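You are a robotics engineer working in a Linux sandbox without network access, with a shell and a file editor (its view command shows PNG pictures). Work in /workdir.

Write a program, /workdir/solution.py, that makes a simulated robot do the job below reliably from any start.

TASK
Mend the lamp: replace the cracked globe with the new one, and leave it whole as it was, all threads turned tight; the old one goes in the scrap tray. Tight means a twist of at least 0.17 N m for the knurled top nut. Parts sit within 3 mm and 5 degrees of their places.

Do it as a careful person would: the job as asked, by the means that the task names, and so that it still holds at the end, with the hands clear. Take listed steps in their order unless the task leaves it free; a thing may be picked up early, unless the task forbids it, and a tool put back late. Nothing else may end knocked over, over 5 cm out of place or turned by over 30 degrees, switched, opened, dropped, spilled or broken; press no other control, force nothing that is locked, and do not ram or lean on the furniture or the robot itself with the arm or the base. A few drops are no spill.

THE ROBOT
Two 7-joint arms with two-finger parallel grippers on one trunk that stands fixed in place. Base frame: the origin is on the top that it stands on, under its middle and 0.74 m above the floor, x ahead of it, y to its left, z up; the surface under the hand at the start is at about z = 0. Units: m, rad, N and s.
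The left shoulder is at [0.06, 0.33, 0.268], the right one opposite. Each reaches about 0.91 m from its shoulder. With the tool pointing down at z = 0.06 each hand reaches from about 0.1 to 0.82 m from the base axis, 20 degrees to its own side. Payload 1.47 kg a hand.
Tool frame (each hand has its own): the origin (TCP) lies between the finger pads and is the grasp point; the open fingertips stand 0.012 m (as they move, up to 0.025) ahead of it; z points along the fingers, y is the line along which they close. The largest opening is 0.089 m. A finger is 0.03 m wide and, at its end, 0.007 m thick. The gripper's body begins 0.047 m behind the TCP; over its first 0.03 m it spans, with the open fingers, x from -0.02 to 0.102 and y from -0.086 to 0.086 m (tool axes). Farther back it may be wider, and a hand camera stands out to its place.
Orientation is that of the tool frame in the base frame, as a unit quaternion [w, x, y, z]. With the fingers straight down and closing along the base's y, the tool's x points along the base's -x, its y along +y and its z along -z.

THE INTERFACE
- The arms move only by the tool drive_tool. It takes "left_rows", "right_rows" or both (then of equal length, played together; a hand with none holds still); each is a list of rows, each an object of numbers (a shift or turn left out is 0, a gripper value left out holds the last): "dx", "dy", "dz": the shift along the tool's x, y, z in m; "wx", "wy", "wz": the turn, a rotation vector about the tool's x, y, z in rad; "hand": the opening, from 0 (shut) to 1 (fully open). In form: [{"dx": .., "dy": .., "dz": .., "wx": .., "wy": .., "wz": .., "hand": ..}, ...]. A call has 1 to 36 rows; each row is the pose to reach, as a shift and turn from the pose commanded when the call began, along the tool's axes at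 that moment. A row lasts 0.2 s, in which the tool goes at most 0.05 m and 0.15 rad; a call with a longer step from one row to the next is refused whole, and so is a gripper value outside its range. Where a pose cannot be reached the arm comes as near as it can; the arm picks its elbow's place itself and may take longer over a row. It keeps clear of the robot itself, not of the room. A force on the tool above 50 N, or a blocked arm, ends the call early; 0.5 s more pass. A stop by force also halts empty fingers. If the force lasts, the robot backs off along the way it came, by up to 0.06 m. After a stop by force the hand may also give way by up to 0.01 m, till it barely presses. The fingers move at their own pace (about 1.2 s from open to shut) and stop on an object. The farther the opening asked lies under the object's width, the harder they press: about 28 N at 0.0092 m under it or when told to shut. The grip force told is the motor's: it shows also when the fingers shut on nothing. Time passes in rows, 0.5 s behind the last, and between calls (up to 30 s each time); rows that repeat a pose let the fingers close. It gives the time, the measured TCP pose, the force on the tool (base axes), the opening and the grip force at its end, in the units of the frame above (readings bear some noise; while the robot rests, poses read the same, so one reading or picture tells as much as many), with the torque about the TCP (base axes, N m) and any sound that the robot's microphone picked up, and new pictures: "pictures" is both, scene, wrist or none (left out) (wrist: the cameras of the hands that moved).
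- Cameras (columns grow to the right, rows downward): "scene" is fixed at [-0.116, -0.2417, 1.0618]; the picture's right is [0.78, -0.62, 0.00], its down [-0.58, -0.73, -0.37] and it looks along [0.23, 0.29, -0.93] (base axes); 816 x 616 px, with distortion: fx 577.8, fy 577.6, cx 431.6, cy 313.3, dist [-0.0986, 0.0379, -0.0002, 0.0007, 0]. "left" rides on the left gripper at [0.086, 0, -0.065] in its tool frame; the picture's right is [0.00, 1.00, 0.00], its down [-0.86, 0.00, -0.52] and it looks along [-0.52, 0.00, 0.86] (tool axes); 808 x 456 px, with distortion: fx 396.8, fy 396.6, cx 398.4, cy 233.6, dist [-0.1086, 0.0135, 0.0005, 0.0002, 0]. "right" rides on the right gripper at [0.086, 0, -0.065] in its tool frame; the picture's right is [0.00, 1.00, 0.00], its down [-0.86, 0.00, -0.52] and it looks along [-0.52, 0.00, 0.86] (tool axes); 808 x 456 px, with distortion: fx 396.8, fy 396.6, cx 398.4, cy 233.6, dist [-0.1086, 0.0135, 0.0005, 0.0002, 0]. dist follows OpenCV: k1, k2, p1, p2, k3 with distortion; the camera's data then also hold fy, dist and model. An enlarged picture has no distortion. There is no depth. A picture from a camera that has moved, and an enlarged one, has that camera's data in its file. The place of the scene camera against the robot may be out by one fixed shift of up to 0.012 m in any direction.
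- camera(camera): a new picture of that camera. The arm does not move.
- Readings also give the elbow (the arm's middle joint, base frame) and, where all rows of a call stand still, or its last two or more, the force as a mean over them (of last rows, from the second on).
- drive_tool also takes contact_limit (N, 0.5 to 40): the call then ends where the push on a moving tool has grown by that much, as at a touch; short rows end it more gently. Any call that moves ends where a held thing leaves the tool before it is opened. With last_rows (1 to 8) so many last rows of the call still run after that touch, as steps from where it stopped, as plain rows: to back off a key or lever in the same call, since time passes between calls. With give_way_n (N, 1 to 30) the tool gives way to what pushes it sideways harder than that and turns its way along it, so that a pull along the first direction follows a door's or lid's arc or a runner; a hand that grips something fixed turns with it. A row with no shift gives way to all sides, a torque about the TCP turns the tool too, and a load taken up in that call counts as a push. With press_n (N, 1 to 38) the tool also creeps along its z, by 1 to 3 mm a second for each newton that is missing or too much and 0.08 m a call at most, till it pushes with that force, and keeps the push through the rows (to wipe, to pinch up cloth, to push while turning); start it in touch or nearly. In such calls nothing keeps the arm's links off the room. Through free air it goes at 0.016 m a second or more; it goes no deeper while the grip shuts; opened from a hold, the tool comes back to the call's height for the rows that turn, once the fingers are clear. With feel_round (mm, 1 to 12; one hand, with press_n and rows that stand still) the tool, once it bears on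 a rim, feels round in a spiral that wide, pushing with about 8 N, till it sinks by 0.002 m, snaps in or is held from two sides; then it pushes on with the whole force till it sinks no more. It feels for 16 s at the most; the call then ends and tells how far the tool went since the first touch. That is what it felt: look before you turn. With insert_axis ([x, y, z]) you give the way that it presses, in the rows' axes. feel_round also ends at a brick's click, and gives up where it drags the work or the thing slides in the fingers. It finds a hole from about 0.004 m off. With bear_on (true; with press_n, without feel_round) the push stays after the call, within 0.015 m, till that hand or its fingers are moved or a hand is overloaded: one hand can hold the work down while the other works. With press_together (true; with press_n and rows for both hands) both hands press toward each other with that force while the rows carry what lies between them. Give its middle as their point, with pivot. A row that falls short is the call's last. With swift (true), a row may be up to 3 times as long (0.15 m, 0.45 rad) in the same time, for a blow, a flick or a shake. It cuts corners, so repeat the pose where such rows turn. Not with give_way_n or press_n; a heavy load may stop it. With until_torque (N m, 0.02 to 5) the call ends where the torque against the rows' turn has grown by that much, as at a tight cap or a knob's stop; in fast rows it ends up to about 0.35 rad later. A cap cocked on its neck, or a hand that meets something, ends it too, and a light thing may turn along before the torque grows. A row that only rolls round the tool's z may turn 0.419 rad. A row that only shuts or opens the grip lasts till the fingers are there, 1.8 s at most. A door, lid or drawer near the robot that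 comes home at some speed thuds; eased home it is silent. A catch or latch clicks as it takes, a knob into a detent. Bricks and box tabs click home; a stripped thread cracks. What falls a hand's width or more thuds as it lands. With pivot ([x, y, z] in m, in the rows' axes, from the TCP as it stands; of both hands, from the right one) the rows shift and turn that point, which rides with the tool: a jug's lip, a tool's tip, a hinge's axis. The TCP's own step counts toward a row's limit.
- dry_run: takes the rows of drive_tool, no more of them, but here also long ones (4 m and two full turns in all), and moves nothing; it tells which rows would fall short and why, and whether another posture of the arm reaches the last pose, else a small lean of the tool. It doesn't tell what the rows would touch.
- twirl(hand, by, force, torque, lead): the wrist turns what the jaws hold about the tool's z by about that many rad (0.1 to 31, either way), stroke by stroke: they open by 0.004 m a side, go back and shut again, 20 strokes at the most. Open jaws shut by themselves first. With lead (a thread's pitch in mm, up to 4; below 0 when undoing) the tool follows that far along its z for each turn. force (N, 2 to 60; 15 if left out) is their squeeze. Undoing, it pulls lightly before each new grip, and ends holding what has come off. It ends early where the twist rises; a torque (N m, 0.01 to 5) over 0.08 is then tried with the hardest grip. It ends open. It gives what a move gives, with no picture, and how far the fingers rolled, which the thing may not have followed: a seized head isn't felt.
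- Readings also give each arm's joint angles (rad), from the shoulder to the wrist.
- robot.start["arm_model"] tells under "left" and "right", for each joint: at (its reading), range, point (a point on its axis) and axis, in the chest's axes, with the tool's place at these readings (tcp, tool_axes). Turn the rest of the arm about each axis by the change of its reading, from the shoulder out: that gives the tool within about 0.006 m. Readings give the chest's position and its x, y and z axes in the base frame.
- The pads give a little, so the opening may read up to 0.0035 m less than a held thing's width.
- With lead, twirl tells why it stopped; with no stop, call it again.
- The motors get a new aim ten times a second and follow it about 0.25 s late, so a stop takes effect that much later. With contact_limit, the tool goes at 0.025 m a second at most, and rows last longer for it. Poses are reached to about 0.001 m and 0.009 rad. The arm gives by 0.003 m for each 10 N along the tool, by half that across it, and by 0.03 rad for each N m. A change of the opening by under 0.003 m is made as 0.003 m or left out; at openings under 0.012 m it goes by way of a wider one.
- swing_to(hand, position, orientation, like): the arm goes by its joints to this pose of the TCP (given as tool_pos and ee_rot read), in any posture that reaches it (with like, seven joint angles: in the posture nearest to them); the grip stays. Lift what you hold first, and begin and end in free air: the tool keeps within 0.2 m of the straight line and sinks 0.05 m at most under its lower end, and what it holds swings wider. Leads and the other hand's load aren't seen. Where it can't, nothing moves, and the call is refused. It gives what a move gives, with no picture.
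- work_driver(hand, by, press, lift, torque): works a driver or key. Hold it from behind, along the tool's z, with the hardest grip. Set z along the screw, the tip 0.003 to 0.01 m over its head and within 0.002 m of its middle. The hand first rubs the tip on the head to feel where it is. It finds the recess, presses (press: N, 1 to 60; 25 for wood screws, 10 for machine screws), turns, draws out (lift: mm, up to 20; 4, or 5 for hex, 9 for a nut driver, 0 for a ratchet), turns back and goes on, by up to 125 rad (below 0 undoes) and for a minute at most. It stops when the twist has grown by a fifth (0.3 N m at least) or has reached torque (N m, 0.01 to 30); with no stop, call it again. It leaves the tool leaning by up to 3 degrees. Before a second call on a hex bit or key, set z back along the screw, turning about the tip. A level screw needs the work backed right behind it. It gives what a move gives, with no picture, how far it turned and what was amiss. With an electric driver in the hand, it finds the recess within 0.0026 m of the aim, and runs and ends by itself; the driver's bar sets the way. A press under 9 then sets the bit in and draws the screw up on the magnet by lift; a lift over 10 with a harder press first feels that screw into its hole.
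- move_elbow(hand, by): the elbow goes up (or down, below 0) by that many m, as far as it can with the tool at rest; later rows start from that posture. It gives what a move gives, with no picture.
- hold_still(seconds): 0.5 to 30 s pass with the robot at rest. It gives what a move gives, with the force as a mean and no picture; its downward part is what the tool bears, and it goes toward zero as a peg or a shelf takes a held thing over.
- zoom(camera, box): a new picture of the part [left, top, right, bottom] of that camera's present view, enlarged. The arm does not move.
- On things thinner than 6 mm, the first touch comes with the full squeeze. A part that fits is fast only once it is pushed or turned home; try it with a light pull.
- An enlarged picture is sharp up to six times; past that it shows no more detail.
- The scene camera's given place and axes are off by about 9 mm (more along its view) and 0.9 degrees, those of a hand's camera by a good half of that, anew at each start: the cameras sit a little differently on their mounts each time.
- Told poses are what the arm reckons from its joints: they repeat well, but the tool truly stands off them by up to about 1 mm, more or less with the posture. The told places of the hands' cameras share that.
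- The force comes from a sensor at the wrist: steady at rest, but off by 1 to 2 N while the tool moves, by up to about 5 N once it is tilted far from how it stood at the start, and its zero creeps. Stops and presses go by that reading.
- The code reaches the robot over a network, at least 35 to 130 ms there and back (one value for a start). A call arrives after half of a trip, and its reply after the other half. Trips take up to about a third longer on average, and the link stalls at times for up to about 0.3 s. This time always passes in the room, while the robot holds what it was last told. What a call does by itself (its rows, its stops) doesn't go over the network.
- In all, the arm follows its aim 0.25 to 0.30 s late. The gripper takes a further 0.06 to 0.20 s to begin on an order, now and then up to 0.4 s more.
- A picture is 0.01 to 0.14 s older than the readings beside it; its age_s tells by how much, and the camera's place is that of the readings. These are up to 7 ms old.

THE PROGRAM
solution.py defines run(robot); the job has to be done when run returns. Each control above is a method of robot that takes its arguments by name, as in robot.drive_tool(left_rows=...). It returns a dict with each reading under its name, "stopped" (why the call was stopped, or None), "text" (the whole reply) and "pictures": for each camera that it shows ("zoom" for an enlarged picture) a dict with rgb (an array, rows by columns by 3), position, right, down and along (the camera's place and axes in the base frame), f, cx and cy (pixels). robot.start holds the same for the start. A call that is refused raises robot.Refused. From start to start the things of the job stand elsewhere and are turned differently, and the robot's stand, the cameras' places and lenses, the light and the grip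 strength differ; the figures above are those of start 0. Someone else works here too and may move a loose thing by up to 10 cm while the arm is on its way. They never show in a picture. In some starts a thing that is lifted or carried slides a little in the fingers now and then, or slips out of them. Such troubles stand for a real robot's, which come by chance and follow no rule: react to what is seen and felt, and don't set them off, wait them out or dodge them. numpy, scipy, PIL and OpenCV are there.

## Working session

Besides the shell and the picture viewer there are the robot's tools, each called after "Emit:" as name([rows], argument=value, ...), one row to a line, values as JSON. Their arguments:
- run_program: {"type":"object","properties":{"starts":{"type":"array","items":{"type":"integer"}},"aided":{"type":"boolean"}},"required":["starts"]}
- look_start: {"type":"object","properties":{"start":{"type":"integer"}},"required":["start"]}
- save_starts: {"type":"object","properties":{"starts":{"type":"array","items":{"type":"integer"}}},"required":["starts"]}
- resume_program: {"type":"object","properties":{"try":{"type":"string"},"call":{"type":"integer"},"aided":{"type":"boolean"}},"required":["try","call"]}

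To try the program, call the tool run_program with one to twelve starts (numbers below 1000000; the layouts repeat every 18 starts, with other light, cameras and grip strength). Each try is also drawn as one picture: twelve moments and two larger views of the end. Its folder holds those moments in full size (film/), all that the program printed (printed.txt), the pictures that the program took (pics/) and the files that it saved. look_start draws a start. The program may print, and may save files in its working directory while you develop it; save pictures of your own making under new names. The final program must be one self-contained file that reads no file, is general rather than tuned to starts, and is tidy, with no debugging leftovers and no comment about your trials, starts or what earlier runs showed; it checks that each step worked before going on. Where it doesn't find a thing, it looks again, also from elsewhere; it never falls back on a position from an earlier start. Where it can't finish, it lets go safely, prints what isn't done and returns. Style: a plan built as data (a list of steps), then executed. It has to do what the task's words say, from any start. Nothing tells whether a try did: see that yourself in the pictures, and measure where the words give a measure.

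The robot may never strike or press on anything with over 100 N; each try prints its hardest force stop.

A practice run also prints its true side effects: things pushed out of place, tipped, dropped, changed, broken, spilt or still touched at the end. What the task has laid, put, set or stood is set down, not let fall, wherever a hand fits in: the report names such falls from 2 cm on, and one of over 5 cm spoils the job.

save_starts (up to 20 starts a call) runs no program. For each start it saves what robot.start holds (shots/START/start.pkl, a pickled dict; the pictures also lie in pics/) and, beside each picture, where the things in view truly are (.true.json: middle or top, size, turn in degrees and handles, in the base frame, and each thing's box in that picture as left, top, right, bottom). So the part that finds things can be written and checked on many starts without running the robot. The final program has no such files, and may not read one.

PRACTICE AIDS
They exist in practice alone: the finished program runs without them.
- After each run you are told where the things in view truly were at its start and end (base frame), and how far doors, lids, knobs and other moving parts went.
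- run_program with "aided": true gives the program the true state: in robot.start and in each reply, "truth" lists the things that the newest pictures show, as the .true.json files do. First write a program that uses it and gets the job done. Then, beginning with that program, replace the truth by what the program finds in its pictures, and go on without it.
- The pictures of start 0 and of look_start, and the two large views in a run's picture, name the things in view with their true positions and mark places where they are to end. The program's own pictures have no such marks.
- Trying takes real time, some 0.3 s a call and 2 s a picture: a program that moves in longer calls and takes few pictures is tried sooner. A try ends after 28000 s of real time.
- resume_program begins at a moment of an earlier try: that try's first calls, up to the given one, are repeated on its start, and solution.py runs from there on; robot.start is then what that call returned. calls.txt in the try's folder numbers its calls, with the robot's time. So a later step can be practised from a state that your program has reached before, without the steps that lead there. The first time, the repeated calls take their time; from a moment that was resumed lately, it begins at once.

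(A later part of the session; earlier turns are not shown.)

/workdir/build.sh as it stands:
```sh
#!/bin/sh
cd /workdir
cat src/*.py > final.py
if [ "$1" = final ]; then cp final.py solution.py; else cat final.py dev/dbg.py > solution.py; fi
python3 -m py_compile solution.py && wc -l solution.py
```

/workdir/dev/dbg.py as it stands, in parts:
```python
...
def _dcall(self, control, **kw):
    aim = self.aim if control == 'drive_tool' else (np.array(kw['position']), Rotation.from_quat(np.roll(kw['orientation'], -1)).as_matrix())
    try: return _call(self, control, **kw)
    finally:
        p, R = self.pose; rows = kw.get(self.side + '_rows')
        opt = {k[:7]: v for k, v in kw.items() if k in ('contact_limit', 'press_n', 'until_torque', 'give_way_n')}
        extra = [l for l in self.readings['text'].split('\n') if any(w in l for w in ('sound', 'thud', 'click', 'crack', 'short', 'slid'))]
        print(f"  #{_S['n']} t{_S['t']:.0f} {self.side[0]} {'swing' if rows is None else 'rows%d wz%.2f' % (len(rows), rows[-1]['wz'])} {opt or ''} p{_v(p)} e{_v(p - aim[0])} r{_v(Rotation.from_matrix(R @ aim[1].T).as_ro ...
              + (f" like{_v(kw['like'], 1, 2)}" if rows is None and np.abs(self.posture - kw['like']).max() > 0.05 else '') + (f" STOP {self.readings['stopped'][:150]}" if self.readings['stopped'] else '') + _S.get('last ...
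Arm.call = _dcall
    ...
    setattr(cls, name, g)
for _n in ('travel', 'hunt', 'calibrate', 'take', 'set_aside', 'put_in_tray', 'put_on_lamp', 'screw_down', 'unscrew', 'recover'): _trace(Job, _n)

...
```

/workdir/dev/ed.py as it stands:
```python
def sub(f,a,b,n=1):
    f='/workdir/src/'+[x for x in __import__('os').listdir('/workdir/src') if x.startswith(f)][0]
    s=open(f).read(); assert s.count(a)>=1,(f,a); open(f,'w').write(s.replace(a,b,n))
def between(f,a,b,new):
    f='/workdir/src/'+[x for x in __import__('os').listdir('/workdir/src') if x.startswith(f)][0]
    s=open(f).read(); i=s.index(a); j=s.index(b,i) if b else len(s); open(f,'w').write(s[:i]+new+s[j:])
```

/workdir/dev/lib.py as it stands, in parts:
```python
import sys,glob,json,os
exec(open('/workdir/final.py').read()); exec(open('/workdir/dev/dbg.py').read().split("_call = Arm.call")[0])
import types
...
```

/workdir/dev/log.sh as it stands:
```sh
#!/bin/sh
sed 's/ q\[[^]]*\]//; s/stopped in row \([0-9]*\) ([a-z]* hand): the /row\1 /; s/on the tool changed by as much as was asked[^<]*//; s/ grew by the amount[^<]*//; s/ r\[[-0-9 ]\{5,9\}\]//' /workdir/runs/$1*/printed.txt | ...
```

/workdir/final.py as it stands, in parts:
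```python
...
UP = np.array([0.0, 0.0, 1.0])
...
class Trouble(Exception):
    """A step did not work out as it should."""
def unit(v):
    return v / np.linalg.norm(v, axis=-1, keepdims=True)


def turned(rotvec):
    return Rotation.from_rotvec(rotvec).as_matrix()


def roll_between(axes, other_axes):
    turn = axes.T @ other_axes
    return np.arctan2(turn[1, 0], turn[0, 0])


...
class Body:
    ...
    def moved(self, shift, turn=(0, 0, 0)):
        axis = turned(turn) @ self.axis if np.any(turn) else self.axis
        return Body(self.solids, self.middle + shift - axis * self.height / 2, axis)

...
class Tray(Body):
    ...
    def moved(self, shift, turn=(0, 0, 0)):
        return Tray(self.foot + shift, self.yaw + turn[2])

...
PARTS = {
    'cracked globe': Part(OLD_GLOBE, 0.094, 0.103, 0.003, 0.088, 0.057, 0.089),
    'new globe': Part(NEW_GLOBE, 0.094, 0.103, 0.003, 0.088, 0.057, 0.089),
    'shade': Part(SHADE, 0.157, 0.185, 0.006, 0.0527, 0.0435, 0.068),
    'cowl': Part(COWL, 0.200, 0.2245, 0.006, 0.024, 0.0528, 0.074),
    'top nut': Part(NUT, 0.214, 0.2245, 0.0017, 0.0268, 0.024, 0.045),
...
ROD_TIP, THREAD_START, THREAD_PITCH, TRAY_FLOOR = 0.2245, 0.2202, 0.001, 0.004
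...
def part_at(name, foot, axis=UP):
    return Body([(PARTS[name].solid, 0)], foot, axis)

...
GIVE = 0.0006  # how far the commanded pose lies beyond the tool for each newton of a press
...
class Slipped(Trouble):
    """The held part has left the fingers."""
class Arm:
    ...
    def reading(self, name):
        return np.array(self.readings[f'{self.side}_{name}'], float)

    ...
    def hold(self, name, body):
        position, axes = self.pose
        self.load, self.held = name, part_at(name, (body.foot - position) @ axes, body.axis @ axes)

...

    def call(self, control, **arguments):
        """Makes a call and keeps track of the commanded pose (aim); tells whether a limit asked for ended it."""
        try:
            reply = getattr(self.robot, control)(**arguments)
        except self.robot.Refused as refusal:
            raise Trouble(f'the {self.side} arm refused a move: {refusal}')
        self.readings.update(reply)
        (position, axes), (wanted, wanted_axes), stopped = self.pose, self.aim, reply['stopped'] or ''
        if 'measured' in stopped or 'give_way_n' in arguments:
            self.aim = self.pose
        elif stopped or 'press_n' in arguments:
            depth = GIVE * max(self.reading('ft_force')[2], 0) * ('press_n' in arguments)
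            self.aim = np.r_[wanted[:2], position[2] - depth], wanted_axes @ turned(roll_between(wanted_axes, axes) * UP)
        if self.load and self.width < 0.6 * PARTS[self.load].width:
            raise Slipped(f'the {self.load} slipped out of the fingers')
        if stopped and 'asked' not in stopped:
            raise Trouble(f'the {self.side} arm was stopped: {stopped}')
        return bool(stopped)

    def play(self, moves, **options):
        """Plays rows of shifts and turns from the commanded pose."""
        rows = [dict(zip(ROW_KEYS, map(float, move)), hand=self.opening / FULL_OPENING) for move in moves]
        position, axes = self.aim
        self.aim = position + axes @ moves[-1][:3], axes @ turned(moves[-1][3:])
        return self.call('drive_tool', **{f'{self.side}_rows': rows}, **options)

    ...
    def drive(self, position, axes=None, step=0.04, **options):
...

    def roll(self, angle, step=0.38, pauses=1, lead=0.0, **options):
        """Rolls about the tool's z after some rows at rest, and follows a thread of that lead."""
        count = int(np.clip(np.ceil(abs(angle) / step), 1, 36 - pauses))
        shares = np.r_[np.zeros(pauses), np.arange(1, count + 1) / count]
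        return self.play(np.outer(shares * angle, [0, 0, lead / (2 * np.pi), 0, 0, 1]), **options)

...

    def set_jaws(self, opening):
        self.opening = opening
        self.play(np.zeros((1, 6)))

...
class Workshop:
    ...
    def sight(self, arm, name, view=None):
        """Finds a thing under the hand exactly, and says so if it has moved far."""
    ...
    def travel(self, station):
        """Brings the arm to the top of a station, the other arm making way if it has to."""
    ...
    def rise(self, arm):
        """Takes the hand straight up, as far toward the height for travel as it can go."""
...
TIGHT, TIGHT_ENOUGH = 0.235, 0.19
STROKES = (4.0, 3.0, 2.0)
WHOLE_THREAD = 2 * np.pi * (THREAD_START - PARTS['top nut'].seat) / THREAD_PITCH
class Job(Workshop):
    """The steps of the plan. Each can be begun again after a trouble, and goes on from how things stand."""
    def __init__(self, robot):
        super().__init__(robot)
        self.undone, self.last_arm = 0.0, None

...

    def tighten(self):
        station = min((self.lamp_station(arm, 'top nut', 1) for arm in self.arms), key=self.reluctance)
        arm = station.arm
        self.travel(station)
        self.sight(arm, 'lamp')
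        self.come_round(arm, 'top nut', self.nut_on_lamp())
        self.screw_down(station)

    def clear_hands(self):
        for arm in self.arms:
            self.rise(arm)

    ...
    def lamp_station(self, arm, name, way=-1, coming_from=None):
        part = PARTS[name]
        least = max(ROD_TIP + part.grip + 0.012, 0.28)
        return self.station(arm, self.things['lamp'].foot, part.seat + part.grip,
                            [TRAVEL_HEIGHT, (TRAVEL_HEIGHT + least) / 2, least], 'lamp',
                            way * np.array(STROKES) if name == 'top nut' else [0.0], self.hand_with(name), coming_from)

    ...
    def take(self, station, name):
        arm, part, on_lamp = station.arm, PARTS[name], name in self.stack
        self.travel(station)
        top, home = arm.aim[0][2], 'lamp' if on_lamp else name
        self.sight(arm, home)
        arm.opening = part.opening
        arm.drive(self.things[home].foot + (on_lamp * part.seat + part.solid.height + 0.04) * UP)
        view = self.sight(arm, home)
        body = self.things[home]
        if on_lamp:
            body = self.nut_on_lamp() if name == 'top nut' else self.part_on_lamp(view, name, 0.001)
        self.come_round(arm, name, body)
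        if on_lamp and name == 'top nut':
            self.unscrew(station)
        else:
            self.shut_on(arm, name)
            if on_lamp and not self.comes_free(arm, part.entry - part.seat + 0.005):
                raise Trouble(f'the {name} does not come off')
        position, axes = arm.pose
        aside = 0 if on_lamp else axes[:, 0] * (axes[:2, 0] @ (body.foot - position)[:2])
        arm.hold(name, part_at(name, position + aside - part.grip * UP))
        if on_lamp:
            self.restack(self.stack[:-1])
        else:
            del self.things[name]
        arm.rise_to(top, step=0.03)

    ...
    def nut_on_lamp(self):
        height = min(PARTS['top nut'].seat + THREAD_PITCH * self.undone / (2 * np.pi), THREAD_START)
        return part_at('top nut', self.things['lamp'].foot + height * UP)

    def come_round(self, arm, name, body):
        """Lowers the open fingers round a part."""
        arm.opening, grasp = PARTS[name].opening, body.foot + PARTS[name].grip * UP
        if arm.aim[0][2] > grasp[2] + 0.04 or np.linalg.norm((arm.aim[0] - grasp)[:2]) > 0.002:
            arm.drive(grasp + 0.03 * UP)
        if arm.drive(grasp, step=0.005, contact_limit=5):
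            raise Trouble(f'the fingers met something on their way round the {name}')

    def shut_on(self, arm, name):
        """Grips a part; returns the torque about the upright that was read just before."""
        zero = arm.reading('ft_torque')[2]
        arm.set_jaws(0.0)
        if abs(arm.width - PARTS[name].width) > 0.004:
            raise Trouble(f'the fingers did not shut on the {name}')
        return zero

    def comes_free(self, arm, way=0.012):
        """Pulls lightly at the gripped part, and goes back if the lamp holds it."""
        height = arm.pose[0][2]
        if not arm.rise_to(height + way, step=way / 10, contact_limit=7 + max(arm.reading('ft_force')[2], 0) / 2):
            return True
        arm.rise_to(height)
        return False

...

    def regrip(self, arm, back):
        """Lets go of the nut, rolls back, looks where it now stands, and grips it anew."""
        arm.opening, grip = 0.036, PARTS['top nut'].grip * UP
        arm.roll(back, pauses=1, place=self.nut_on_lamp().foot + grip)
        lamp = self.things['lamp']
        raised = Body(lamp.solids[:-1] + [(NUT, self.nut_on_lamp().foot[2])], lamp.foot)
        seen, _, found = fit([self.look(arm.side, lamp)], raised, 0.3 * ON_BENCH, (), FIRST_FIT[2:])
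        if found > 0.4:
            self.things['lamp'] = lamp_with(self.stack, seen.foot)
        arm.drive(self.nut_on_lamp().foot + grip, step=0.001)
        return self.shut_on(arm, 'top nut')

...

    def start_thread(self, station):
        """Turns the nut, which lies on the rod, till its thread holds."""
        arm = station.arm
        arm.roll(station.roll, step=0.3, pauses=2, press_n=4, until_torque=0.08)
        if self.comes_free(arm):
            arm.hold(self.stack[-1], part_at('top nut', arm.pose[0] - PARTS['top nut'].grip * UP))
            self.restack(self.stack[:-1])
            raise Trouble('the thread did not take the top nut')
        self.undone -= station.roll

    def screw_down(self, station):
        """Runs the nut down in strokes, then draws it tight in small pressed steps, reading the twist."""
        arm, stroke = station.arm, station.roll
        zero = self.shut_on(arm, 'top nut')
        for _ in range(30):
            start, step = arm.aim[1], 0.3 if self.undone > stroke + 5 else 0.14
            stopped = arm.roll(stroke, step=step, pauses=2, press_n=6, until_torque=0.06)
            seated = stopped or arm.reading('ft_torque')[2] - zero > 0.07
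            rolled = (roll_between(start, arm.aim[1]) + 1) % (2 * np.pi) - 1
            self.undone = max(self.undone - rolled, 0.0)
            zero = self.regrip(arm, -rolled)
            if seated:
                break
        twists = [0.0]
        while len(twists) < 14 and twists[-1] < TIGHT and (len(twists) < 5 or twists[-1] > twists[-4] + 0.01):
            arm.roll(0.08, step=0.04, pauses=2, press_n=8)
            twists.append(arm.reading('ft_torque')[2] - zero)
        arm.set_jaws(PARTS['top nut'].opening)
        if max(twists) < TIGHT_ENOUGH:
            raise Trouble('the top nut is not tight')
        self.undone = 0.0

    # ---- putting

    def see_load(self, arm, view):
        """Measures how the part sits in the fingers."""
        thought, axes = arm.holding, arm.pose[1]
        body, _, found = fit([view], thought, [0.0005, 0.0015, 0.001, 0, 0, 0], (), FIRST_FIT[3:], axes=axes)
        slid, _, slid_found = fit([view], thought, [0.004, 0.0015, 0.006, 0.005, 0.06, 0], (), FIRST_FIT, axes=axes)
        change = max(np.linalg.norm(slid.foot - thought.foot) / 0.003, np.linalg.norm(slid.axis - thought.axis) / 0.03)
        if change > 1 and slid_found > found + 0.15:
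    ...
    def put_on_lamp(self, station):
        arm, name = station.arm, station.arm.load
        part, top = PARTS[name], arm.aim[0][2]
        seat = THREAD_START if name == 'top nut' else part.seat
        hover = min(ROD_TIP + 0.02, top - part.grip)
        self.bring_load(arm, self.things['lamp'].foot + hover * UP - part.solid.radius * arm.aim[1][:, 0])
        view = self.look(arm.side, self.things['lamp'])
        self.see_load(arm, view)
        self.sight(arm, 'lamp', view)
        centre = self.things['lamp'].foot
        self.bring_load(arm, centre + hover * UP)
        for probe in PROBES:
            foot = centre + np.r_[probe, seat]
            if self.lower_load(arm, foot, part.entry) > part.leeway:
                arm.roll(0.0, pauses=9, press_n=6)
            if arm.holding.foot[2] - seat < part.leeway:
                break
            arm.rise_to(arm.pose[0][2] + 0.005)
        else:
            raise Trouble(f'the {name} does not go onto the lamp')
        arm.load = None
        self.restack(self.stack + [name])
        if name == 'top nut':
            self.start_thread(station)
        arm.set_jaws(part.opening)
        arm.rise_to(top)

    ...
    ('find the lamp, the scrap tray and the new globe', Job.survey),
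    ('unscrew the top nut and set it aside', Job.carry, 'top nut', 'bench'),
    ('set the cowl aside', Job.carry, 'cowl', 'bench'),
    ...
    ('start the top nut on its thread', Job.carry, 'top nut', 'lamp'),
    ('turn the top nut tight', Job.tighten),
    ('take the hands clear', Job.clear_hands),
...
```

```bash
cd /workdir && cat > /tmp/e.py <<'EOF'
exec(open('/workdir/dev/ed.py').read())
between('h', "    def call(self, control", "    def play", '''    def call(self, control, **arguments):
        """Makes a call and keeps track of the commanded pose (aim); tells whether a limit asked for ended it."""
        try:
            reply = getattr(self.robot, control)(**arguments)
        except self.robot.Refused as refusal:
            raise Trouble(f'the {self.side} arm refused a move: {refusal}')
        self.readings.update(reply)
        (position, axes), (wanted, wanted_axes), stopped = self.pose, self.aim, reply['stopped'] or ''
        if 'measured' in stopped or control == 'twirl':
            self.aim = self.pose
        elif stopped or 'press_n' in arguments:
            depth = GIVE * max(self.reading('ft_force')[2], 0) * ('press_n' in arguments)
            self.aim = np.r_[wanted[:2], position[2] - depth], wanted_axes @ turned(roll_between(wanted_axes, axes) * UP)
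        if self.load and self.width < 0.6 * PARTS[self.load].width:
            raise Slipped(f'the {self.load} slipped out of the fingers')
        if stopped and 'asked' not in stopped and 'come off' not in stopped:
            raise Trouble(f'the {self.side} arm was stopped: {stopped}')
        return bool(stopped)

''')
between('h', "    def roll(self", "    def set_jaws", '''    def roll(self, angle, pauses, **options):
        """Rolls about the tool's z after some rows at rest."""
        shares = np.r_[np.zeros(pauses), np.linspace(0, 1, int(abs(angle) / 0.3) + 2)[1:]]
        return self.play(np.outer(shares, [0, 0, 0, 0, 0, angle]), **options)

    def bear(self, force, turn=0.0):
        """A small step that brings the force on the gripping tool toward the one given, with a roll."""
        shift = (self.reading('ft_force') - force) * GIVE * [0.3, 0.3, 0.8]
        shift -= 0.3 * shift[2] * unit((self.chain.base - self.aim[0]) * [1, 1, 0])
        self.play([np.r_[shift @ self.aim[1], 0, 0, turn]])

    def twirl(self, by, **options):
        """Turns the nut between the fingers, stroke by stroke; tells whether it came to the end of its thread."""
        ended = self.call('twirl', hand=self.side, by=float(by), lead=float(1000 * THREAD_PITCH * np.sign(by)), **options)
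        self.opening = self.width if self.reading('gripper_force') < 3 else 0.0
        return ended

''')
sub('j', "STROKES = (4.0, 3.0, 2.0)", "STROKES = (3.2, 2.0)")
between('j', "    def tighten(self)", "    def clear_hands", '''    def loosen(self):
        arm = self.reach_nut(-1)
        twists = self.wrench(arm, -0.1, lambda twists: len(twists) > 6 and max(twists[-2:]) < 0.1)
        if twists[-1] > 0.1:
            raise Trouble('the top nut does not come loose')

    def run_down(self):
        arm = self.reach_nut(1)
        for _ in range(4):
            seated = arm.twirl(31, torque=0.06)
            self.undone = max(self.undone - abs(self.readings['fingers rolled']), 0.0)
            if seated and self.undone < 12:
                self.undone = 0.0
                return self.rise(arm)
        raise Trouble('the top nut does not run down')

    def tighten(self):
        arm = self.reach_nut(1)
        twists = self.wrench(arm, 0.06, lambda twists: twists[-1] > TIGHT or np.sum(np.array(twists) > 0.13) > 7)
        if max(twists) < TIGHT_ENOUGH:
            self.push += 3
            raise Trouble('the top nut is not tight')

''')
sub('j', "self.undone, self.last_arm = 0.0, None", "self.undone, self.push, self.last_arm = 0.0, 11.0, None")
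sub('j', '''            self.unscrew(station)
        else:''', '''            self.unscrew(arm)
        else:''')
sub('j', '''        arm.hold(name, part_at(name, position + aside - part.grip * UP))''', '''        arm.hold(name, part_at(name, position + aside + part.grip * axes[:, 2], -axes[:, 2]))''')
between('j', "    def shut_on", "    def comes_free", '''    def shut_on(self, arm, name):
        arm.set_jaws(0.0)
        if abs(arm.width - PARTS[name].width) > 0.004:
            raise Trouble(f'the fingers did not shut on the {name}')

''')
between('j', "    def regrip", "    def start_thread", '''    def reach_nut(self, way):
        """Brings open fingers round the nut on the lamp, to turn it that way; returns the arm."""
        station = min((self.lamp_station(arm, 'top nut', way) for arm in self.arms), key=self.reluctance)
        arm = self.last_arm = station.arm
        self.travel(station)
        self.sight(arm, 'lamp')
        arm.opening = PARTS['top nut'].opening
        arm.drive(self.nut_on_lamp().foot + 0.06 * UP)
        self.sight(arm, 'lamp')
        self.come_round(arm, 'top nut', self.nut_on_lamp().moved(0.001 * UP))
        return arm

    def wrench(self, arm, step, enough):
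        """Turns the nut in small steps till the twists read are enough, and returns them.
        The hand bears straight down meanwhile, so that the loose lamp neither tips nor turns along."""
        force, torque, twists = arm.reading('ft_force'), arm.reading('ft_torque')[2], [0.0]
        self.shut_on(arm, 'top nut')
        for share in (0, 0.3, 0.6, 0.9, 1, 1):
            arm.bear(force + share * self.push * UP)
        while len(twists) < 25 and not enough(twists):
            arm.bear(force + self.push * UP, step)
            twists.append(np.sign(step) * (arm.reading('ft_torque')[2] - torque))
        for share in (0.4, 0, 0):
            arm.bear(force + share * self.push * UP)
        arm.set_jaws(PARTS['top nut'].opening)
        arm.aim = arm.pose
        self.rise(arm)
        return twists

    def unscrew(self, arm):
        """Turns the loosened nut till it is off its thread, and ends holding it."""
        for _ in range(3):
            off = arm.twirl(-25)
            self.undone = min(self.undone + abs(self.readings['fingers rolled']), WHOLE_THREAD)
            if off and arm.opening == 0:
                return
        self.shut_on(arm, 'top nut')
        if not self.comes_free(arm):
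            raise Trouble('the top nut does not come off')

''')
sub('j', "arm.roll(station.roll, step=0.3, pauses=2, press_n=4, until_torque=0.08)", "arm.roll(station.roll, 2, press_n=4, until_torque=0.08)")
sub('j', "        self.undone -= station.roll\n", "        self.undone = WHOLE_THREAD - station.roll\n")
between('j', "    def screw_down", "    # ---- putting", "")
sub('j', "arm.roll(0.0, pauses=9, press_n=6)", "arm.roll(0.0, 8, press_n=6)")
sub('j', '''    ('unscrew the top nut and''', '''    ('loosen the top nut', Job.loosen),
    ('unscrew the top nut and''')
sub('j', '''    ('turn the top nut tight',''', '''    ('run the top nut down', Job.run_down),
    ('turn the top nut tight',''')
s=open('/workdir/dev/dbg.py').read()
s=s.replace("'screw_down', 'unscrew'","'wrench', 'unscrew'")
s=s.replace("aim = self.aim if control == 'drive_tool' else","aim = self.aim if control != 'swing_to' else")
s=s.replace("{'swing' if rows is None else","{control[:5] + (' %.1f rolled %s' % (kw['by'], self.readings.get('fingers rolled')) if control == 'twirl' else '') if rows is None else")
s=s.replace("if rows is None and np.abs","if control == 'swing_to' and np.abs")
s=s.replace("w{self.width * 1e3:.1f} F","w{self.width * 1e3:.1f}/{float(self.reading('gripper_force')):.0f} F")
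open('/workdir/dev/dbg.py','w').write(s)
EOF
python3 /tmp/e.py; ./build.sh
```

```text
1519 solution.py
```

Emit:
run_program(starts=[3,12], aided=true)

```text
start 3: the program ran to its end; ended at 318 s after 84 calls; force stops 0; side effects: lamp shade is still touched; picture: runs/020_start3/film.png
truly, at the start (base frame, m): new globe middle [0.225, -0.158, 0.04], turned 179.0 degrees; lamp shade middle [0.13, -0.05, 0.179], turned -90.0 degrees; vent cowl middle [0.13, -0.05, 0.207], turned -90.0 degrees; knurled top nut middle [0.13, -0.05, 0.224], turned -90.0 degrees; cracked globe middle [0.13, -0.05, 0.134], turned -90.0 degrees; scrap tray top [0.138, 0.143, 0.004], turned -70.0 degrees; lamp leaflet middle [0.394, 0.146, 0.133], turned -89.0 degrees
truly, at the end (base frame, m): new globe middle [0.225, -0.158, 0.04], turned 179.0 degrees; lamp shade middle [0.226, -0.157, 0.369], turned -148.0 degrees; vent cowl middle [0.32, -0.21, 0.007], turned -132.0 degrees; knurled top nut middle [0.037, -0.196, 0.01], turned -102.0 degrees; cracked globe middle [0.129, -0.049, 0.134], turned -89.0 degrees; scrap tray top [0.138, 0.143, 0.004], turned -70.0 degrees; lamp tank middle [0.129, -0.049, 0.112], turned -89.0 degrees
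e shade aside: the left arm refused a move: it found no way there; nothing moved
 recover 
 set_aside left
 travel left cost 35.0 roll 0.0
   REFUSED swing_to it found no way there; nothing moved
  #76 t293 l swing  p[225.3 -157.3 400.2] e[-44.0 -23.4 -113.5] r[-14 282 1594] w43.9/27 F[0.2 -0.1 -1.3] T0.00 q[0.59 0.23 0.79 1.33 -0.16 1.65 0.92] like[-0.90 -0.60 1.32 1.13 0.68 1.82 -1.29] <shade [226 -157 369] y-148 t0>
set the shade aside: the left arm refused a move: it found no way there; nothing moved
 recover 
 set_aside left
 travel left cost 35.0 roll 0.0
   REFUSED swing_to it found no way there; nothing moved
  #76 t293 l swing  p[225.3 -157.3 400.2] e[-44.0 -23.4 -113.5] r[-14 282 1594] w43.9/27 F[0.2 -0.1 -1.3] T0.00 q[0.59 0.23 0.79 1.33 -0.16 1.65 0.92] like[-0.90 -0.60 1.32 1.13 0.68 1.82 -1.29] <shade [226 -157 369] y-148 t0>
set the shade aside: the left arm refused a move: it found no way there; nothing moved
 recover 
 set_aside left
 travel left cost 35.0 roll 0.0
   REFUSED swing_to it found no way there; nothing moved
  #76 t293 l swing  p[225.3 -157.3 400.2] e[-44.0 -23.4 -113.5] r[-14 282 1594] w43.9/27 F[0.2 -0.1 -1.3] T0.00 q[0.59 0.23 0.79 1.33 -0.16 1.65 0.92] like[-0.90 -0.60 1.32 1.13 0.68 1.82 -1.29] <shade [226 -157 369] y-148 t0>
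set the shade aside: the left arm refused a move: it found no way there; nothing moved
 recover 
 set_aside left
 travel left cost 35.0 roll 0.0
   REFUSED swing_to it found no way there; nothing moved
  #76 t293 l swing  p[225.3 -157.3 400.2] e[-44.0 -23.4 -113.5] r[-14 282 1594] w43.9/27 F[0.2 -0.1 -1.3] T0.00 q[0.59 0.23 0.79 1.33 -0.16 1.65 0.92] like[-0.90 -0.60 1.32 1.13 0.68 1.82 -1.29] <shade [226 -157 369] y-148 t0>
set the shade aside: the left arm refused a move: it found no way there; nothing moved
 recover 
 set_aside left
 travel left cost 35.0 roll 0.0
   REFUSED swing_to it found no way there; nothing moved
  #76 t293 l swing  p[225.3 -157.3 400.2] e[-44.0 -23.4 -113.5] r[-14 282 1594] w43.9/27 F[0.2 -0.1 -1.3] T0.00 q[0.59 0.23 0.79 1.33 -0.16 1.65 0.92] like[-0.90 -0.60 1.32 1.13 0.68 1.82 -1.29] <shade [226 -157 369] y-148 t0>
set the shade aside: the left arm refused a move: it found no way there; nothing moved
 recover 
Not done: set the shade aside; put the cracked globe in the scrap tray; fit the new globe; put the shade back; put the cowl back; start the top nut on its thread; run the top nut down; turn the top nut tight; take the hands clear
real 623 cpu 55 sim 293.1 pics 17

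start 12: the program ran to its end; ended at 291 s after 62 calls; force stops 0; side effects: lamp cowl is still touched; picture: runs/020_start12/film.png
truly, at the start (base frame, m): new globe middle [0.187, 0.182, 0.04], turned 122.0 degrees; lamp shade middle [0.07, 0.15, 0.179], turned 90.0 degrees; vent cowl middle [0.07, 0.15, 0.207], turned 90.0 degrees; knurled top nut middle [0.07, 0.15, 0.224], turned 90.0 degrees; cracked globe middle [0.07, 0.15, 0.134], turned 90.0 degrees; scrap tray top [0.157, -0.071, 0.004], turned 107.0 degrees; scrap tray middle [0.157, -0.071, 0.02], turned 107.0 degrees
truly, at the end (base frame, m): new globe middle [0.187, 0.182, 0.04], turned 122.0 degrees; lamp shade middle [0.069, 0.149, 0.179], turned 130.0 degrees; vent cowl middle [0.069, 0.149, 0.323], turned 130.0 degrees; knurled top nut middle [0.23, 0.091, 0.01], turned 52.0 degrees; cracked globe middle [0.069, 0.149, 0.134], turned 130.0 degrees; scrap tray top [0.157, -0.071, 0.004], turned 107.0 degrees; lamp tank middle [0.069, 0.15, 0.112], turned 131.0 degrees; lamp leaflet middle [-0.196, 0.009, 0.133], turned 93.0 degrees; scrap tray middle [0.157, -0.071, 0.02], turned 107.0 degrees
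 call 54
 take right cost 0.5 roll 0.0 cowl
 travel right cost 0.5 roll 0.0
  #55 t281 r swing  p[71.3 150.6 340.1] e[1.5 0.0 0.1] r[-1 3 -1] w44.7/0 F[-0.3 0.8 0.3] T0.00 q[1.41 0.01 0.14 1.71 0.00 1.42 2.39]
  #56 camera {'camera': 'right'}
    fit lamp v[12] foot[68.8 149.7 0.0] d[-0.9 -0.9 -0.0] tilt[0 -0] found 0.82
  #57 t283 r rows3 wz0.00  p[69.0 149.6 254.5] e[0.2 -0.1 0.5] r[-1 3 -1] w74.0/0 F[-0.3 0.8 0.1] T-0.01 q[1.40 0.02 0.16 1.94 -0.00 1.18 2.40]
  #58 camera {'camera': 'right'}
    fit lamp v[13] foot[68.7 149.7 -0.0] d[-0.2 0.0 -0.0] tilt[0 -0] found 0.86
    fit cowl v[13] foot[68.8 149.7 200.0] d[0.1 -0.0 -0.0] tilt[-0 0] found 0.90
  #59 t285 r rows7 wz-0.00 {'contact': 5} p[69.1 149.9 223.5] e[0.3 0.2 -0.5] r[-2 1 -1] w74.0/0 F[-0.4 0.6 0.0] T0.00 q[1.39 0.04 0.16 2.01 -0.01 1.09 2.40]
  #60 t287 r rows1 wz0.00  p[69.1 149.9 223.6] e[0.3 0.2 -0.4] r[-2 1 -1] w51.5/28 F[-0.6 0.4 0.3] T-0.01 q[1.39 0.04 0.16 2.01 -0.01 1.10 2.40]
  #61 t290 r rows10 wz-0.00 {'contact': np.float64(7.15)} p[69.1 149.7 252.8] e[0.3 0.0 -0.3] r[-2 1 -1] w51.5/27 F[-0.2 0.2 -0.8] T-0.01 q[1.38 0.02 0.17 1.95 -0.00 1.18 2.40] <cowl [69 149 236] y130 t0>
  #62 t291 r rows3 wz-0.00  p[68.6 149.4 339.2] e[-0.2 -0.3 -0.8] r[-4 2 -1] w51.5/27 F[0.2 0.9 -0.7] T0.00 q[1.37 0.01 0.18 1.72 0.00 1.42 2.40] <cowl [69 149 323] y130 t0>
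 set_aside right
 travel right cost 11.8 roll 0.0
set the cowl aside: the left arm cannot make way
 recover 
 set_aside right
 travel right cost 11.8 roll 0.0
set the cowl aside: the left arm cannot make way
 recover 
 set_aside right
 travel right cost 11.8 roll 0.0
set the cowl aside: the left arm cannot make way
 recover 
 set_aside right
 travel right cost 11.8 roll 0.0
set the cowl aside: the left arm cannot make way
 recover 
 set_aside right
 travel right cost 11.8 roll 0.0
set the cowl aside: the left arm cannot make way
 recover 
 set_aside right
 travel right cost 11.8 roll 0.0
set the cowl aside: the left arm cannot make way
 recover 
 set_aside right
 travel right cost 11.8 roll 0.0
set the cowl aside: the left arm cannot make way
 recover 
 set_aside right
 travel right cost 11.8 roll 0.0
set the cowl aside: the left arm cannot make way
 recover 
Not done: set the cowl aside; set the shade aside; put the cracked globe in the scrap tray; fit the new globe; put the shade back; put the cowl back; start the top nut on its thread; run the top nut down; turn the top nut tight; take the hands clear
real 649 cpu 114 sim 291.0 pics 14
```

```bash
cd /workdir && sed 's/stopped in row \([0-9]*\) ([a-z]* hand): the /row\1 /; s/on the tool changed by as much as was asked[^<]*//; s/ r\[[-0-9 ]\{5,9\}\]//' runs/020_start3/printed.txt | cut -c1-260 | head -135
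```

```text
==== step 0 find the lamp, the scrap tray and the new globe at call 0
 hunt lamp 
    search lamp v[0, 1, 2] 0.75: 0.64[117 -63] 0.19[201 27] 0.15[351 21]
 hunt tray 
    search Tray v[0, 1, 2] 0.75: 0.49[93 117] 0.48[105 147] 0.45[135 141]
 hunt new globe 
    search new v[0, 1, 2] 0.75: 1.04[195 -189] 0.20[93 63] 0.16[87 27]
 travel left cost 2.2 roll -3.2
  #1 t10 l swing  p[116.6 -63.3 340.1] e[-0.4 -0.3 0.1] w88.8/0 F[0.0 0.0 0.1] T0.01 q[1.28 -0.28 0.13 2.01 0.03 1.41 -2.23] <tank [130 -50 112] y-90 t0> <tray [138 143 20] y-70 t0>
  #2 camera {'camera': 'left'}
    search lamp v[3] 0.15: 0.60[128 -34] 0.16[88 28] 0.13[130 41]
 calibrate left lamp 
  #3 t14 l rows17 wz-2.10  p[126.9 -34.5 282.4] e[-0.6 -0.0 -0.6] w88.8/0 F[0.1 -0.1 -0.2] T0.01 q[0.95 -0.39 0.37 2.24 0.15 1.27 -0.27]
  #4 camera {'camera': 'left'}
  #5 t19 l rows17 wz2.10  p[127.8 -34.2 282.8] e[0.3 0.3 -0.2] w88.8/0 F[0.3 0.2 -0.4] T0.02 q[1.30 -0.37 0.07 2.25 0.03 1.26 -2.27]
  #6 camera {'camera': 'left'}
  #7 t20 l rows2 wz-0.00  p[127.4 -34.6 339.9] e[-0.1 -0.1 -0.1] w88.8/0 F[0.3 -0.1 -0.3] T0.00 q[1.30 -0.37 0.07 2.09 0.03 1.42 -2.27]
  #8 t21 l swing  p[117.1 -63.5 339.7] e[0.4 -0.4 0.3] w88.8/0 F[0.3 -0.2 -0.4] T0.02 q[1.31 -0.28 0.10 2.00 0.03 1.41 -2.23]
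    fit lamp v[3, 4, 5] foot[129.5 -50.0 0.0] d[2.0 -15.5 0.0] tilt[0 -0] found 0.93 mount[-6.1 4.1 20.9 -9.5 -8.3 -5.2]
  #9 camera {'camera': 'scene'}
    search lamp v[6] 0.06: 0.65[119 -61] 0.19[200 26] 0.13[83 -4]
    search Tray v[0, 1, 2, 3, 4, 5, 6] 0.09: 0.63[133 149] 0.57[130 160] 0.52[112 152]
    search new v[0, 1, 2, 3, 4, 5, 6] 0.09: 0.73[224 -160]
==== step 1 loosen the top nut at call 9
 travel left cost 1.4 roll -3.2
  #10 t26 l swing  p[129.3 -49.9 340.2] e[-0.2 0.1 0.2] w88.8/0 F[0.1 0.3 -0.1] T0.01 q[1.29 -0.31 0.09 2.04 0.03 1.42 -2.22]
  #11 camera {'camera': 'left'}
    fit lamp v[7] foot[129.2 -49.8 -0.0] d[-0.2 0.2 -0.0] tilt[0 -0] found 0.96
  #12 t27 l rows2 wz0.00  p[129.1 -49.8 273.7] e[-0.1 0.0 -0.3] w45.5/0 F[0.3 0.2 -0.2] T0.01 q[1.28 -0.31 0.10 2.22 0.03 1.23 -2.22]
  #13 camera {'camera': 'left'}
    fit lamp v[8] foot[129.5 -50.0 0.0] d[0.3 -0.1 0.0] tilt[0 -0] found 0.92
  #14 t29 l rows7 wz0.00 {'contact': 5} p[129.5 -50.1 241.8] e[-0.0 -0.1 0.0] w45.5/0 F[0.3 -0.1 -0.1] T0.02 q[1.28 -0.29 0.10 2.30 0.03 1.13 -2.22]
 wrench left  
  #15 t31 l rows1 wz0.00  p[129.4 -50.1 241.8] e[-0.1 -0.1 0.0] w23.8/28 F[0.0 -0.4 0.1] T0.05 q[1.28 -0.29 0.10 2.30 0.03 1.13 -2.22]
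  #16 t31 l rows1 wz0.00  p[129.4 -50.1 241.8] e[-0.1 -0.0 -0.1] w23.8/28 F[-0.2 -0.5 0.0] T0.06 q[1.28 -0.29 0.10 2.30 0.03 1.13 -2.22]
  #17 t32 l rows1 wz0.00  p[129.4 -50.1 241.8] e[0.1 -0.4 1.4] w23.8/28 F[-0.3 0.7 2.6] T0.07 q[1.28 -0.29 0.10 2.30 0.03 1.13 -2.22]
  #18 t33 l rows1 wz0.00  p[129.4 -50.0 241.8] e[0.3 -1.0 3.3] w23.8/28 F[-0.4 -1.5 4.7] T0.12 q[1.28 -0.29 0.10 2.30 0.03 1.13 -2.22]
  #19 t34 l rows1 wz0.00  p[129.4 -50.0 241.8] e[0.6 -1.5 5.8] w23.8/28 F[0.2 -0.3 9.3] T0.14 q[1.28 -0.29 0.10 2.30 0.03 1.13 -2.22]
  #20 t35 l rows1 wz0.00  p[129.4 -50.0 241.8] e[0.6 -1.7 6.5] w23.8/28 F[0.6 -0.5 9.6] T0.14 q[1.28 -0.29 0.10 2.30 0.04 1.12 -2.22]
  #21 t35 l rows1 wz0.00  p[129.4 -50.0 241.8] e[0.6 -1.8 7.2] w23.8/28 F[0.5 0.3 11.5] T0.15 q[1.28 -0.29 0.10 2.30 0.04 1.12 -2.22]
  #22 t36 l rows1 wz-0.10  p[129.4 -50.0 241.5] e[0.6 -1.8 6.6] w23.1/28 F[1.0 0.5 11.3] T-0.23 q[1.27 -0.29 0.11 2.30 0.04 1.12 -2.14]
  #23 t37 l rows1 wz-0.10  p[129.3 -50.2 241.4] e[0.3 -2.0 6.3] w23.1/28 F[-0.2 1.8 10.2] T-0.21 q[1.25 -0.29 0.13 2.30 0.04 1.13 -2.03]
  #24 t38 l rows1 wz-0.10  p[129.3 -50.1 241.4] e[0.4 -2.4 6.6] w23.1/28 F[1.2 -0.4 9.4] T-0.16 q[1.24 -0.30 0.14 2.31 0.04 1.12 -1.94]
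  #25 t39 l rows1 wz-0.10  p[129.3 -50.0 241.4] e[0.3 -2.4 7.3] w23.1/28 F[0.3 -1.7 10.7] T-0.12 q[1.22 -0.30 0.15 2.31 0.05 1.12 -1.84]
  #26 t39 l rows1 wz-0.10  p[129.3 -50.1 241.4] e[0.3 -2.3 7.4] w23.1/28 F[1.1 0.3 11.3] T-0.04 q[1.21 -0.30 0.17 2.31 0.05 1.12 -1.74]
  #27 t40 l rows1 wz-0.10  p[129.3 -50.1 241.4] e[0.2 -2.3 7.2] w23.1/28 F[-0.2 -1.8 10.8] T-0.03 q[1.20 -0.30 0.18 2.31 0.06 1.12 -1.64]
  #28 t41 l rows1 wz0.00  p[129.3 -50.2 241.4] e[0.1 -1.2 4.1] w23.1/28 F[0.1 -0.3 6.6] T-0.03 q[1.19 -0.30 0.18 2.31 0.06 1.12 -1.64]
  #29 t42 l rows1 wz0.00  p[129.3 -50.3 241.4] e[-0.1 -0.3 0.9] w23.1/28 F[0.2 1.2 2.5] T-0.03 q[1.19 -0.30 0.18 2.30 0.06 1.13 -1.64]
  #30 t43 l rows1 wz0.00  p[129.3 -50.3 241.4] e[-0.1 -0.1 -0.4] w23.1/28 F[0.1 0.9 0.2] T-0.03 q[1.19 -0.29 0.18 2.30 0.06 1.13 -1.64]
  #31 t44 l rows1 wz0.00  p[129.4 -50.2 242.0] e[-0.0 -0.0 0.2] w44.6/0 F[0.2 0.2 -0.2] T0.00 q[1.19 -0.29 0.18 2.29 0.06 1.14 -1.65]
  #32 t45 l rows3 wz0.00  p[129.4 -50.0 339.5] e[0.0 0.2 -0.5] w44.6/0 F[0.1 0.2 -0.6] T0.01 q[1.18 -0.32 0.17 2.04 0.06 1.42 -1.65]
==== step 2 unscrew the top nut and set it aside at call 32
 take left cost 1.5 roll -3.2 top nut
 travel left cost 1.5 roll -3.2
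  #33 t47 l swing  p[129.2 -50.2 339.7] e[-0.3 -0.2 -0.3] w44.6/0 F[0.3 0.0 -0.2] T0.01 q[1.19 -0.32 0.17 2.04 0.06 1.42 -1.71]
  #34 camera {'camera': 'left'}
    fit lamp v[9] foot[129.4 -49.9 0.0] d[-0.1 0.0 -0.0] tilt[0 -0] found 0.95
  #35 t49 l rows2 wz-0.00  p[129.7 -49.8 273.2] e[0.3 0.1 0.2] w44.6/0 F[0.2 -0.1 0.0] T0.00 q[1.19 -0.31 0.18 2.22 0.06 1.23 -1.71]
  #36 camera {'camera': 'left'}
    fit lamp v[10] foot[129.4 -50.0 0.0] d[-0.0 -0.1 0.0] tilt[0 -0] found 0.93
  #37 t51 l rows7 wz-0.00 {'contact': 5} p[129.8 -50.3 240.8] e[0.4 -0.3 0.0] w44.6/0 F[0.3 0.0 0.1] T0.02 q[1.18 -0.29 0.19 2.29 0.06 1.13 -1.71]
 unscrew left
  #38 t118 l twirl -25.0 rolled -17.802  p[129.8 -50.5 243.5] e[0.4 -0.5 2.7] r[-2 -0 -1044] w35.6/0 F[0.2 -0.2 -0.2] T0.00 q[0.09 -0.70 1.05 2.25 0.62 1.33 3.05] <nut [130 -50 226] y-122 t0>
  #39 t192 l twirl -25.0 rolled -15.708  p[129.2 -50.3 245.6] e[-0.6 0.2 2.1] w35.6/0 F[0.4 -0.2 -0.2] T-0.01 q[0.05 -0.75 1.07 2.24 0.65 1.37 3.02] <nut [130 -50 229] y58 t0>
  #40 t224 l twirl -25.0 rolled -6.283  p[128.5 -48.8 251.5] e[-0.7 1.5 5.9] w23.1/28 F[0.1 -0.3 -0.7] T-0.02 q[-0.06 -0.89 1.08 2.21 0.76 1.49 2.93] STOP it has come off its thread and is still held <nut [129 -49 235] y58 t1>
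  #41 t225 l rows3 wz0.00  p[128.3 -48.8 339.8] e[-0.2 0.0 -0.2] w23.1/28 F[0.3 -0.4 -1.2] T0.00 q[-0.13 -0.87 0.97 1.98 0.69 1.72 2.94] <nut [129 -49 324] y58 t1>
 set_aside left
 travel left cost 10.4 roll 0.0
  #42 t231 r swing  p[252.4 -273.4 657.7] e[0.0 -0.2 0.1] w88.8/0 F[-0.7 0.3 -1.3] T-0.05 q[1.27 -0.75 -0.07 1.41 -0.60 2.08 -2.14]
  #43 t233 r swing  p[9.0 -162.9 555.8] e[-0.4 0.2 -0.6] w88.8/0 F[0.0 -0.3 -1.5] T0.01 q[2.08 -0.44 -0.00 1.42 -0.16 2.42 -2.57] like[2.03 -0.45 0.02 1.42 -0.15 2.42 -2.60]
  #44 t235 r swing  p[132.1 -169.7 550.1] e[0.1 -0.2 0.1] w88.8/0 F[0.0 -0.1 -0.3] T0.00 q[2.32 -0.78 -0.33 1.55 -0.32 2.31 -2.20] like[2.37 -0.79 -0.34 1.55 -0.33 2.33 -2.17]
  #45 t237 r swing  p[-145.7 -140.9 549.8] e[0.8 -0.1 -0.2] w88.8/0 F[-0.1 0.0 -0.4] T0.00 q[2.34 -0.37 0.04 1.43 0.01 2.08 -2.32] like[2.40 -0.37 0.00 1.42 -0.00 2.09 -2.30]
  #46 t240 l swing  p[34.6 -195.2 339.9] e[-0.4 -0.2 -0.1] w23.1/27 F[0.3 0.1 -0.9] T0.01 q[0.59 0.44 1.33 1.50 -0.42 1.54 1.32] like[0.57 0.48 1.39 1.49 -0.47 1.55 1.34] <nut [34 -195 324] y-101 t1>
  #47 camera {'camera': 'left'}
    fit nut v[11] foot[34.3 -195.4 313.5] d[-0.1 0.3 -0.4] tilt[2 -1] found 0.42
    fit nut v[11] foot[31.4 -192.9 311.5] d[-3.8 -0.2 1.6] tilt[7 -4] found 0.74
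  #48 t242 l rows8 wz-0.00  p[37.6 -197.4 53.9] e[-0.5 -0.1 0.5] w23.1/28 F[-0.1 -0.2 -0.6] T0.00 q[0.74 0.72 0.98 1.96 -0.77 0.90 1.52] <nut [37 -196 38] y-102 t1>
  #49 t244 l rows4 wz-0.00 {'contact': 5} p[37.7 -197.6 33.1] e[-0.4 -0.3 -0.3] w23.1/28 F[0.3 -0.2 -0.8] T0.00 q[0.75 0.76 0.95 1.95 -0.82 0.87 1.55] <nut [37 -197 17] y-102 t1>
  #50 t245 l rows8 wz-0.00 {'contact': 3.5} p[37.8 -197.4 25.9] e[-0.3 -0.1 7.5] w23.1/28 F[0.1 0.2 0.2] T0.01 q[0.76 0.77 0.94 1.95 -0.83 0.86 1.56] STOP row6 force <nut [37 -196 10] y-102 t1>
  #51 t247 l rows1 wz0.00  p[37.8 -197.4 25.8] e[-0.3 -0.1 -0.1] w44.6/0 F[0.2 -0.1 -0.2] T0.00 q[0.76 0.77 0.94 1.95 -0.83 0.86 1.56]
  #52 t249 l rows8 wz-0.00  p[38.1 -197.1 339.2] e[0.0 0.2 -0.8] w44.6/0 F[0.3 -0.3 -0.7] T0.00 q[0.60 0.44 1.31 1.49 -0.42 1.53 1.30]
==== step 3 set the cowl aside at call 52
 take left cost 3.0 roll 0.0 cowl
 travel left cost 3.0 roll 0.0
  #53 t251 l swing  p[129.1 -49.4 340.4] e[-0.3 0.6 0.4] w44.6/0 F[0.3 0.1 -0.4] T0.00 q[0.68 -0.39 0.57 2.04 0.21 1.44 1.98]
  #54 camera {'camera': 'left'}
    fit lamp v[12] foot[128.6 -49.2 0.0] d[-0.8 0.8 0.0] tilt[-0 -0] found 0.86
  #55 t252 l rows3 wz-0.00  p[128.2 -49.6 253.9] e[-0.4 -0.4 -0.1] w73.6/0 F[-0.2 0.0 0.0] T-0.01 q[0.69 -0.38 0.62 2.26 0.23 1.20 1.98]
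  #56 camera {'camera': 'left'}
    fit lamp v[13] foot[129.2 -48.9 0.0] d[0.6 0.3 -0.0] tilt[0 0] found 0.96
    fit cowl v[13] foot[129.2 -48.9 200.0] d[0.0 0.0 -0.0] tilt[-0 -0] found 0.93
  #57 t255 l rows7 wz-0.00 {'contact': 5} p[128.9 -49.3 223.8] e[-0.3 -0.4 -0.2] w73.6/0 F[0.2 -0.2 -0.3] T0.00 q[0.68 -0.35 0.65 2.33 0.24 1.10 1.98]
  #58 t257 l rows1 wz0.00  p[129.4 -48.6 223.7] e[0.2 0.3 -0.3] w53.1/27 F[-0.1 -0.2 0.1] T0.01 q[0.68 -0.35 0.64 2.33 0.24 1.10 1.98]
  #59 t259 l rows10 wz-0.00 {'contact': np.float64(7.05)} p[129.2 -49.2 253.7] e[-0.0 -0.3 0.5] w52.5/26 F[0.2 0.0 -0.8] T0.00 q[0.68 -0.38 0.62 2.27 0.24 1.19 1.97] <cowl [129 -49 237] y-95 t0>
  #60 t261 l rows3 wz-0.00  p[129.4 -48.6 340.3] e[0.2 0.3 0.3] w52.5/24 F[0.2 0.0 -0.7] T-0.01 q[0.66 -0.40 0.59 2.04 0.22 1.44 1.97] <cowl [129 -49 323] y-95 t0>
 set_aside left
 travel left cost 7.6 roll 0.0
  #61 t266 l swing  p[319.6 -210.2 339.4] e[-0.4 -0.2 -0.6] w52.5/24 F[0.2 0.0 -0.6] T0.01 q[1.20 0.48 -0.12 1.07 0.05 1.59 1.24] <cowl [319 -210 323] y-132 t0>
  #62 camera {'camera': 'left'}
    fit cowl v[14] foot[319.1 -209.7 315.7] d[-0.5 -0.6 -0.3] tilt[-2 -0] found 0.94
    fit cowl v[14] foot[318.8 -209.8 315.4] d[-0.7 -0.6 -0.0] tilt[-0 -0] found 0.95
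  #63 t268 l rows8 wz-0.00  p[320.3 -210.7 48.5] e[-0.3 -0.2 -0.2] w52.5/25 F[0.2 -0.1 -0.3] T0.00 q[1.21 0.65 -0.11 1.66 0.09 0.83 1.22] <cowl [320 -210 32] y-132 t0>
  #64 t270 l rows4 wz-0.00 {'contact': 5} p[320.2 -210.6 28.0] e[-0.4 -0.1 -0.7] w52.5/24 F[0.3 0.1 -0.7] T-0.01 q[1.21 0.69 -0.10 1.66 0.09 0.79 1.22] <cowl [319 -210 11] y-132 t0>
  #65 t271 l rows8 wz-0.00 {'contact': 3.5} p[320.3 -210.6 24.2] e[-0.3 -0.1 10.5] w52.5/25 F[0.1 0.0 0.1] T-0.01 q[1.21 0.70 -0.10 1.66 0.09 0.79 1.22] STOP row5 force <cowl [320 -210 7] y-132 t0>
  #66 t272 l rows1 wz0.00  p[320.3 -210.6 24.1] e[-0.3 -0.1 -0.1] w73.6/0 F[0.3 -0.2 -0.3] T-0.01 q[1.21 0.70 -0.10 1.66 0.09 0.79 1.22]
  #67 t275 l rows8 wz0.00  p[320.4 -210.0 339.1] e[-0.2 0.5 -0.9] w73.6/0 F[0.2 0.1 -0.6] T0.00 q[1.18 0.48 -0.09 1.07 0.04 1.59 1.25]
==== step 4 set the shade aside at call 67
 take left cost 3.2 roll 0.0 shade
 travel left cost 3.2 roll 0.0
  #68 t277 l swing  p[128.5 -48.7 339.6] e[-0.7 0.2 -0.4] w73.6/0 F[0.4 -0.2 -0.1] T0.00 q[1.44 -0.32 -0.04 2.04 -0.01 1.42 2.00]
  #69 camera {'camera': 'left'}
    fit lamp v[15] foot[128.7 -48.6 0.0] d[-0.5 0.3 -0.0] tilt[0 -0] found 0.89
  #70 t279 l rows3 wz0.00  p[128.6 -48.5 240.6] e[-0.1 0.1 0.6] w67.7/0 F[0.4 -0.1 0.0] T0.00 q[1.41 -0.29 -0.01 2.30 -0.01 1.13 1.99]
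  #71 camera {'camera': 'left'}
    fit lamp v[16] foot[128.7 -49.0 0.0] d[0.0 -0.3 0.0] tilt[0 -0] found 0.91
    fit shade v[16] foot[128.7 -49.0 157.0] d[-0.0 -0.0 0.0] tilt[0 0] found 0.92
  #72 t281 l rows7 wz-0.00 {'contact': 5} p[128.8 -49.1 209.2] e[0.1 -0.1 -0.5] w67.7/0 F[0.3 -0.1 -0.2] T0.00 q[1.40 -0.26 -0.00 2.37 -0.00 1.03 1.98]
  #73 t283 l rows1 wz0.00  p[128.6 -49.0 209.9] e[-0.1 -0.0 0.2] w43.9/27 F[0.3 0.0 -0.2] T-0.02 q[1.40 -0.26 -0.00 2.37 -0.00 1.03 1.98]
  #74 t286 l rows11 wz-0.00 {'contact': 7.0} p[129.0 -48.8 242.9] e[0.3 0.2 -0.0] w43.9/27 F[0.5 0.0 -1.2] T-0.01 q[1.44 -0.29 -0.04 2.30 -0.02 1.13 2.00] <shade [129 -49 211] y-89 t0>
  #75 t287 l rows4 wz-0.00  p[128.4 -48.6 339.9] e[-0.3 0.4 -0.1] w43.9/27 F[0.2 -0.2 -1.3] T0.00 q[1.41 -0.32 -0.02 2.04 -0.01 1.42 1.99] <shade [128 -48 308] y-89 t0>
 set_aside left
 travel left cost 36.8 roll 0.0
  #76 t293 l swing  p[225.3 -157.3 400.2] e[-0.4 0.2 0.2] w43.9/27 F[0.2 -0.1 -1.3] T0.00 q[0.59 0.23 0.79 1.33 -0.16 1.65 0.92] <shade [226 -157 369] y-148 t0>
   REFUSED swing_to it found no way there; nothing moved
  #76 t293 l swing  p[225.3 -157.3 400.2] e[-44.0 -23.4 -113.5] r[-14 282 1594] w43.9/27 F[0.2 -0.1 -1.3] T0.00 q[0.59 0.23 0.79 1.33 -0.16 1.65 0.92] like[-0.90 -0.60 1.32 1.13 0.68 1.82 -1.29] <shade [226 -157 369] y-148 t0>
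set the shade aside: the left arm refused a move: it found no way there; nothing moved
 recover 
 set_aside left
 travel left cost 35.0 roll 0.0
   REFUSED swing_to it found no way there; nothing moved
  #76 t293 l swing  p[225.3 -157.3 400.2] e[-44.0 -23.4 -113.5] r[-14 282 1594] w43.9/27 F[0.2 -0.1 -1.3] T0.00 q[0.59 0.23 0.79 1.33 -0.16 1.65 0.92] like[-0.90 -0.60 1.32 1.13 0.68 1.82 -1.29] <shade [226 -157 369] y-148 t0>
set the shade aside: the left arm refused a move: it found no way there; nothing moved
 recover 
 set_aside left
 travel left cost 35.0 roll 0.0
```

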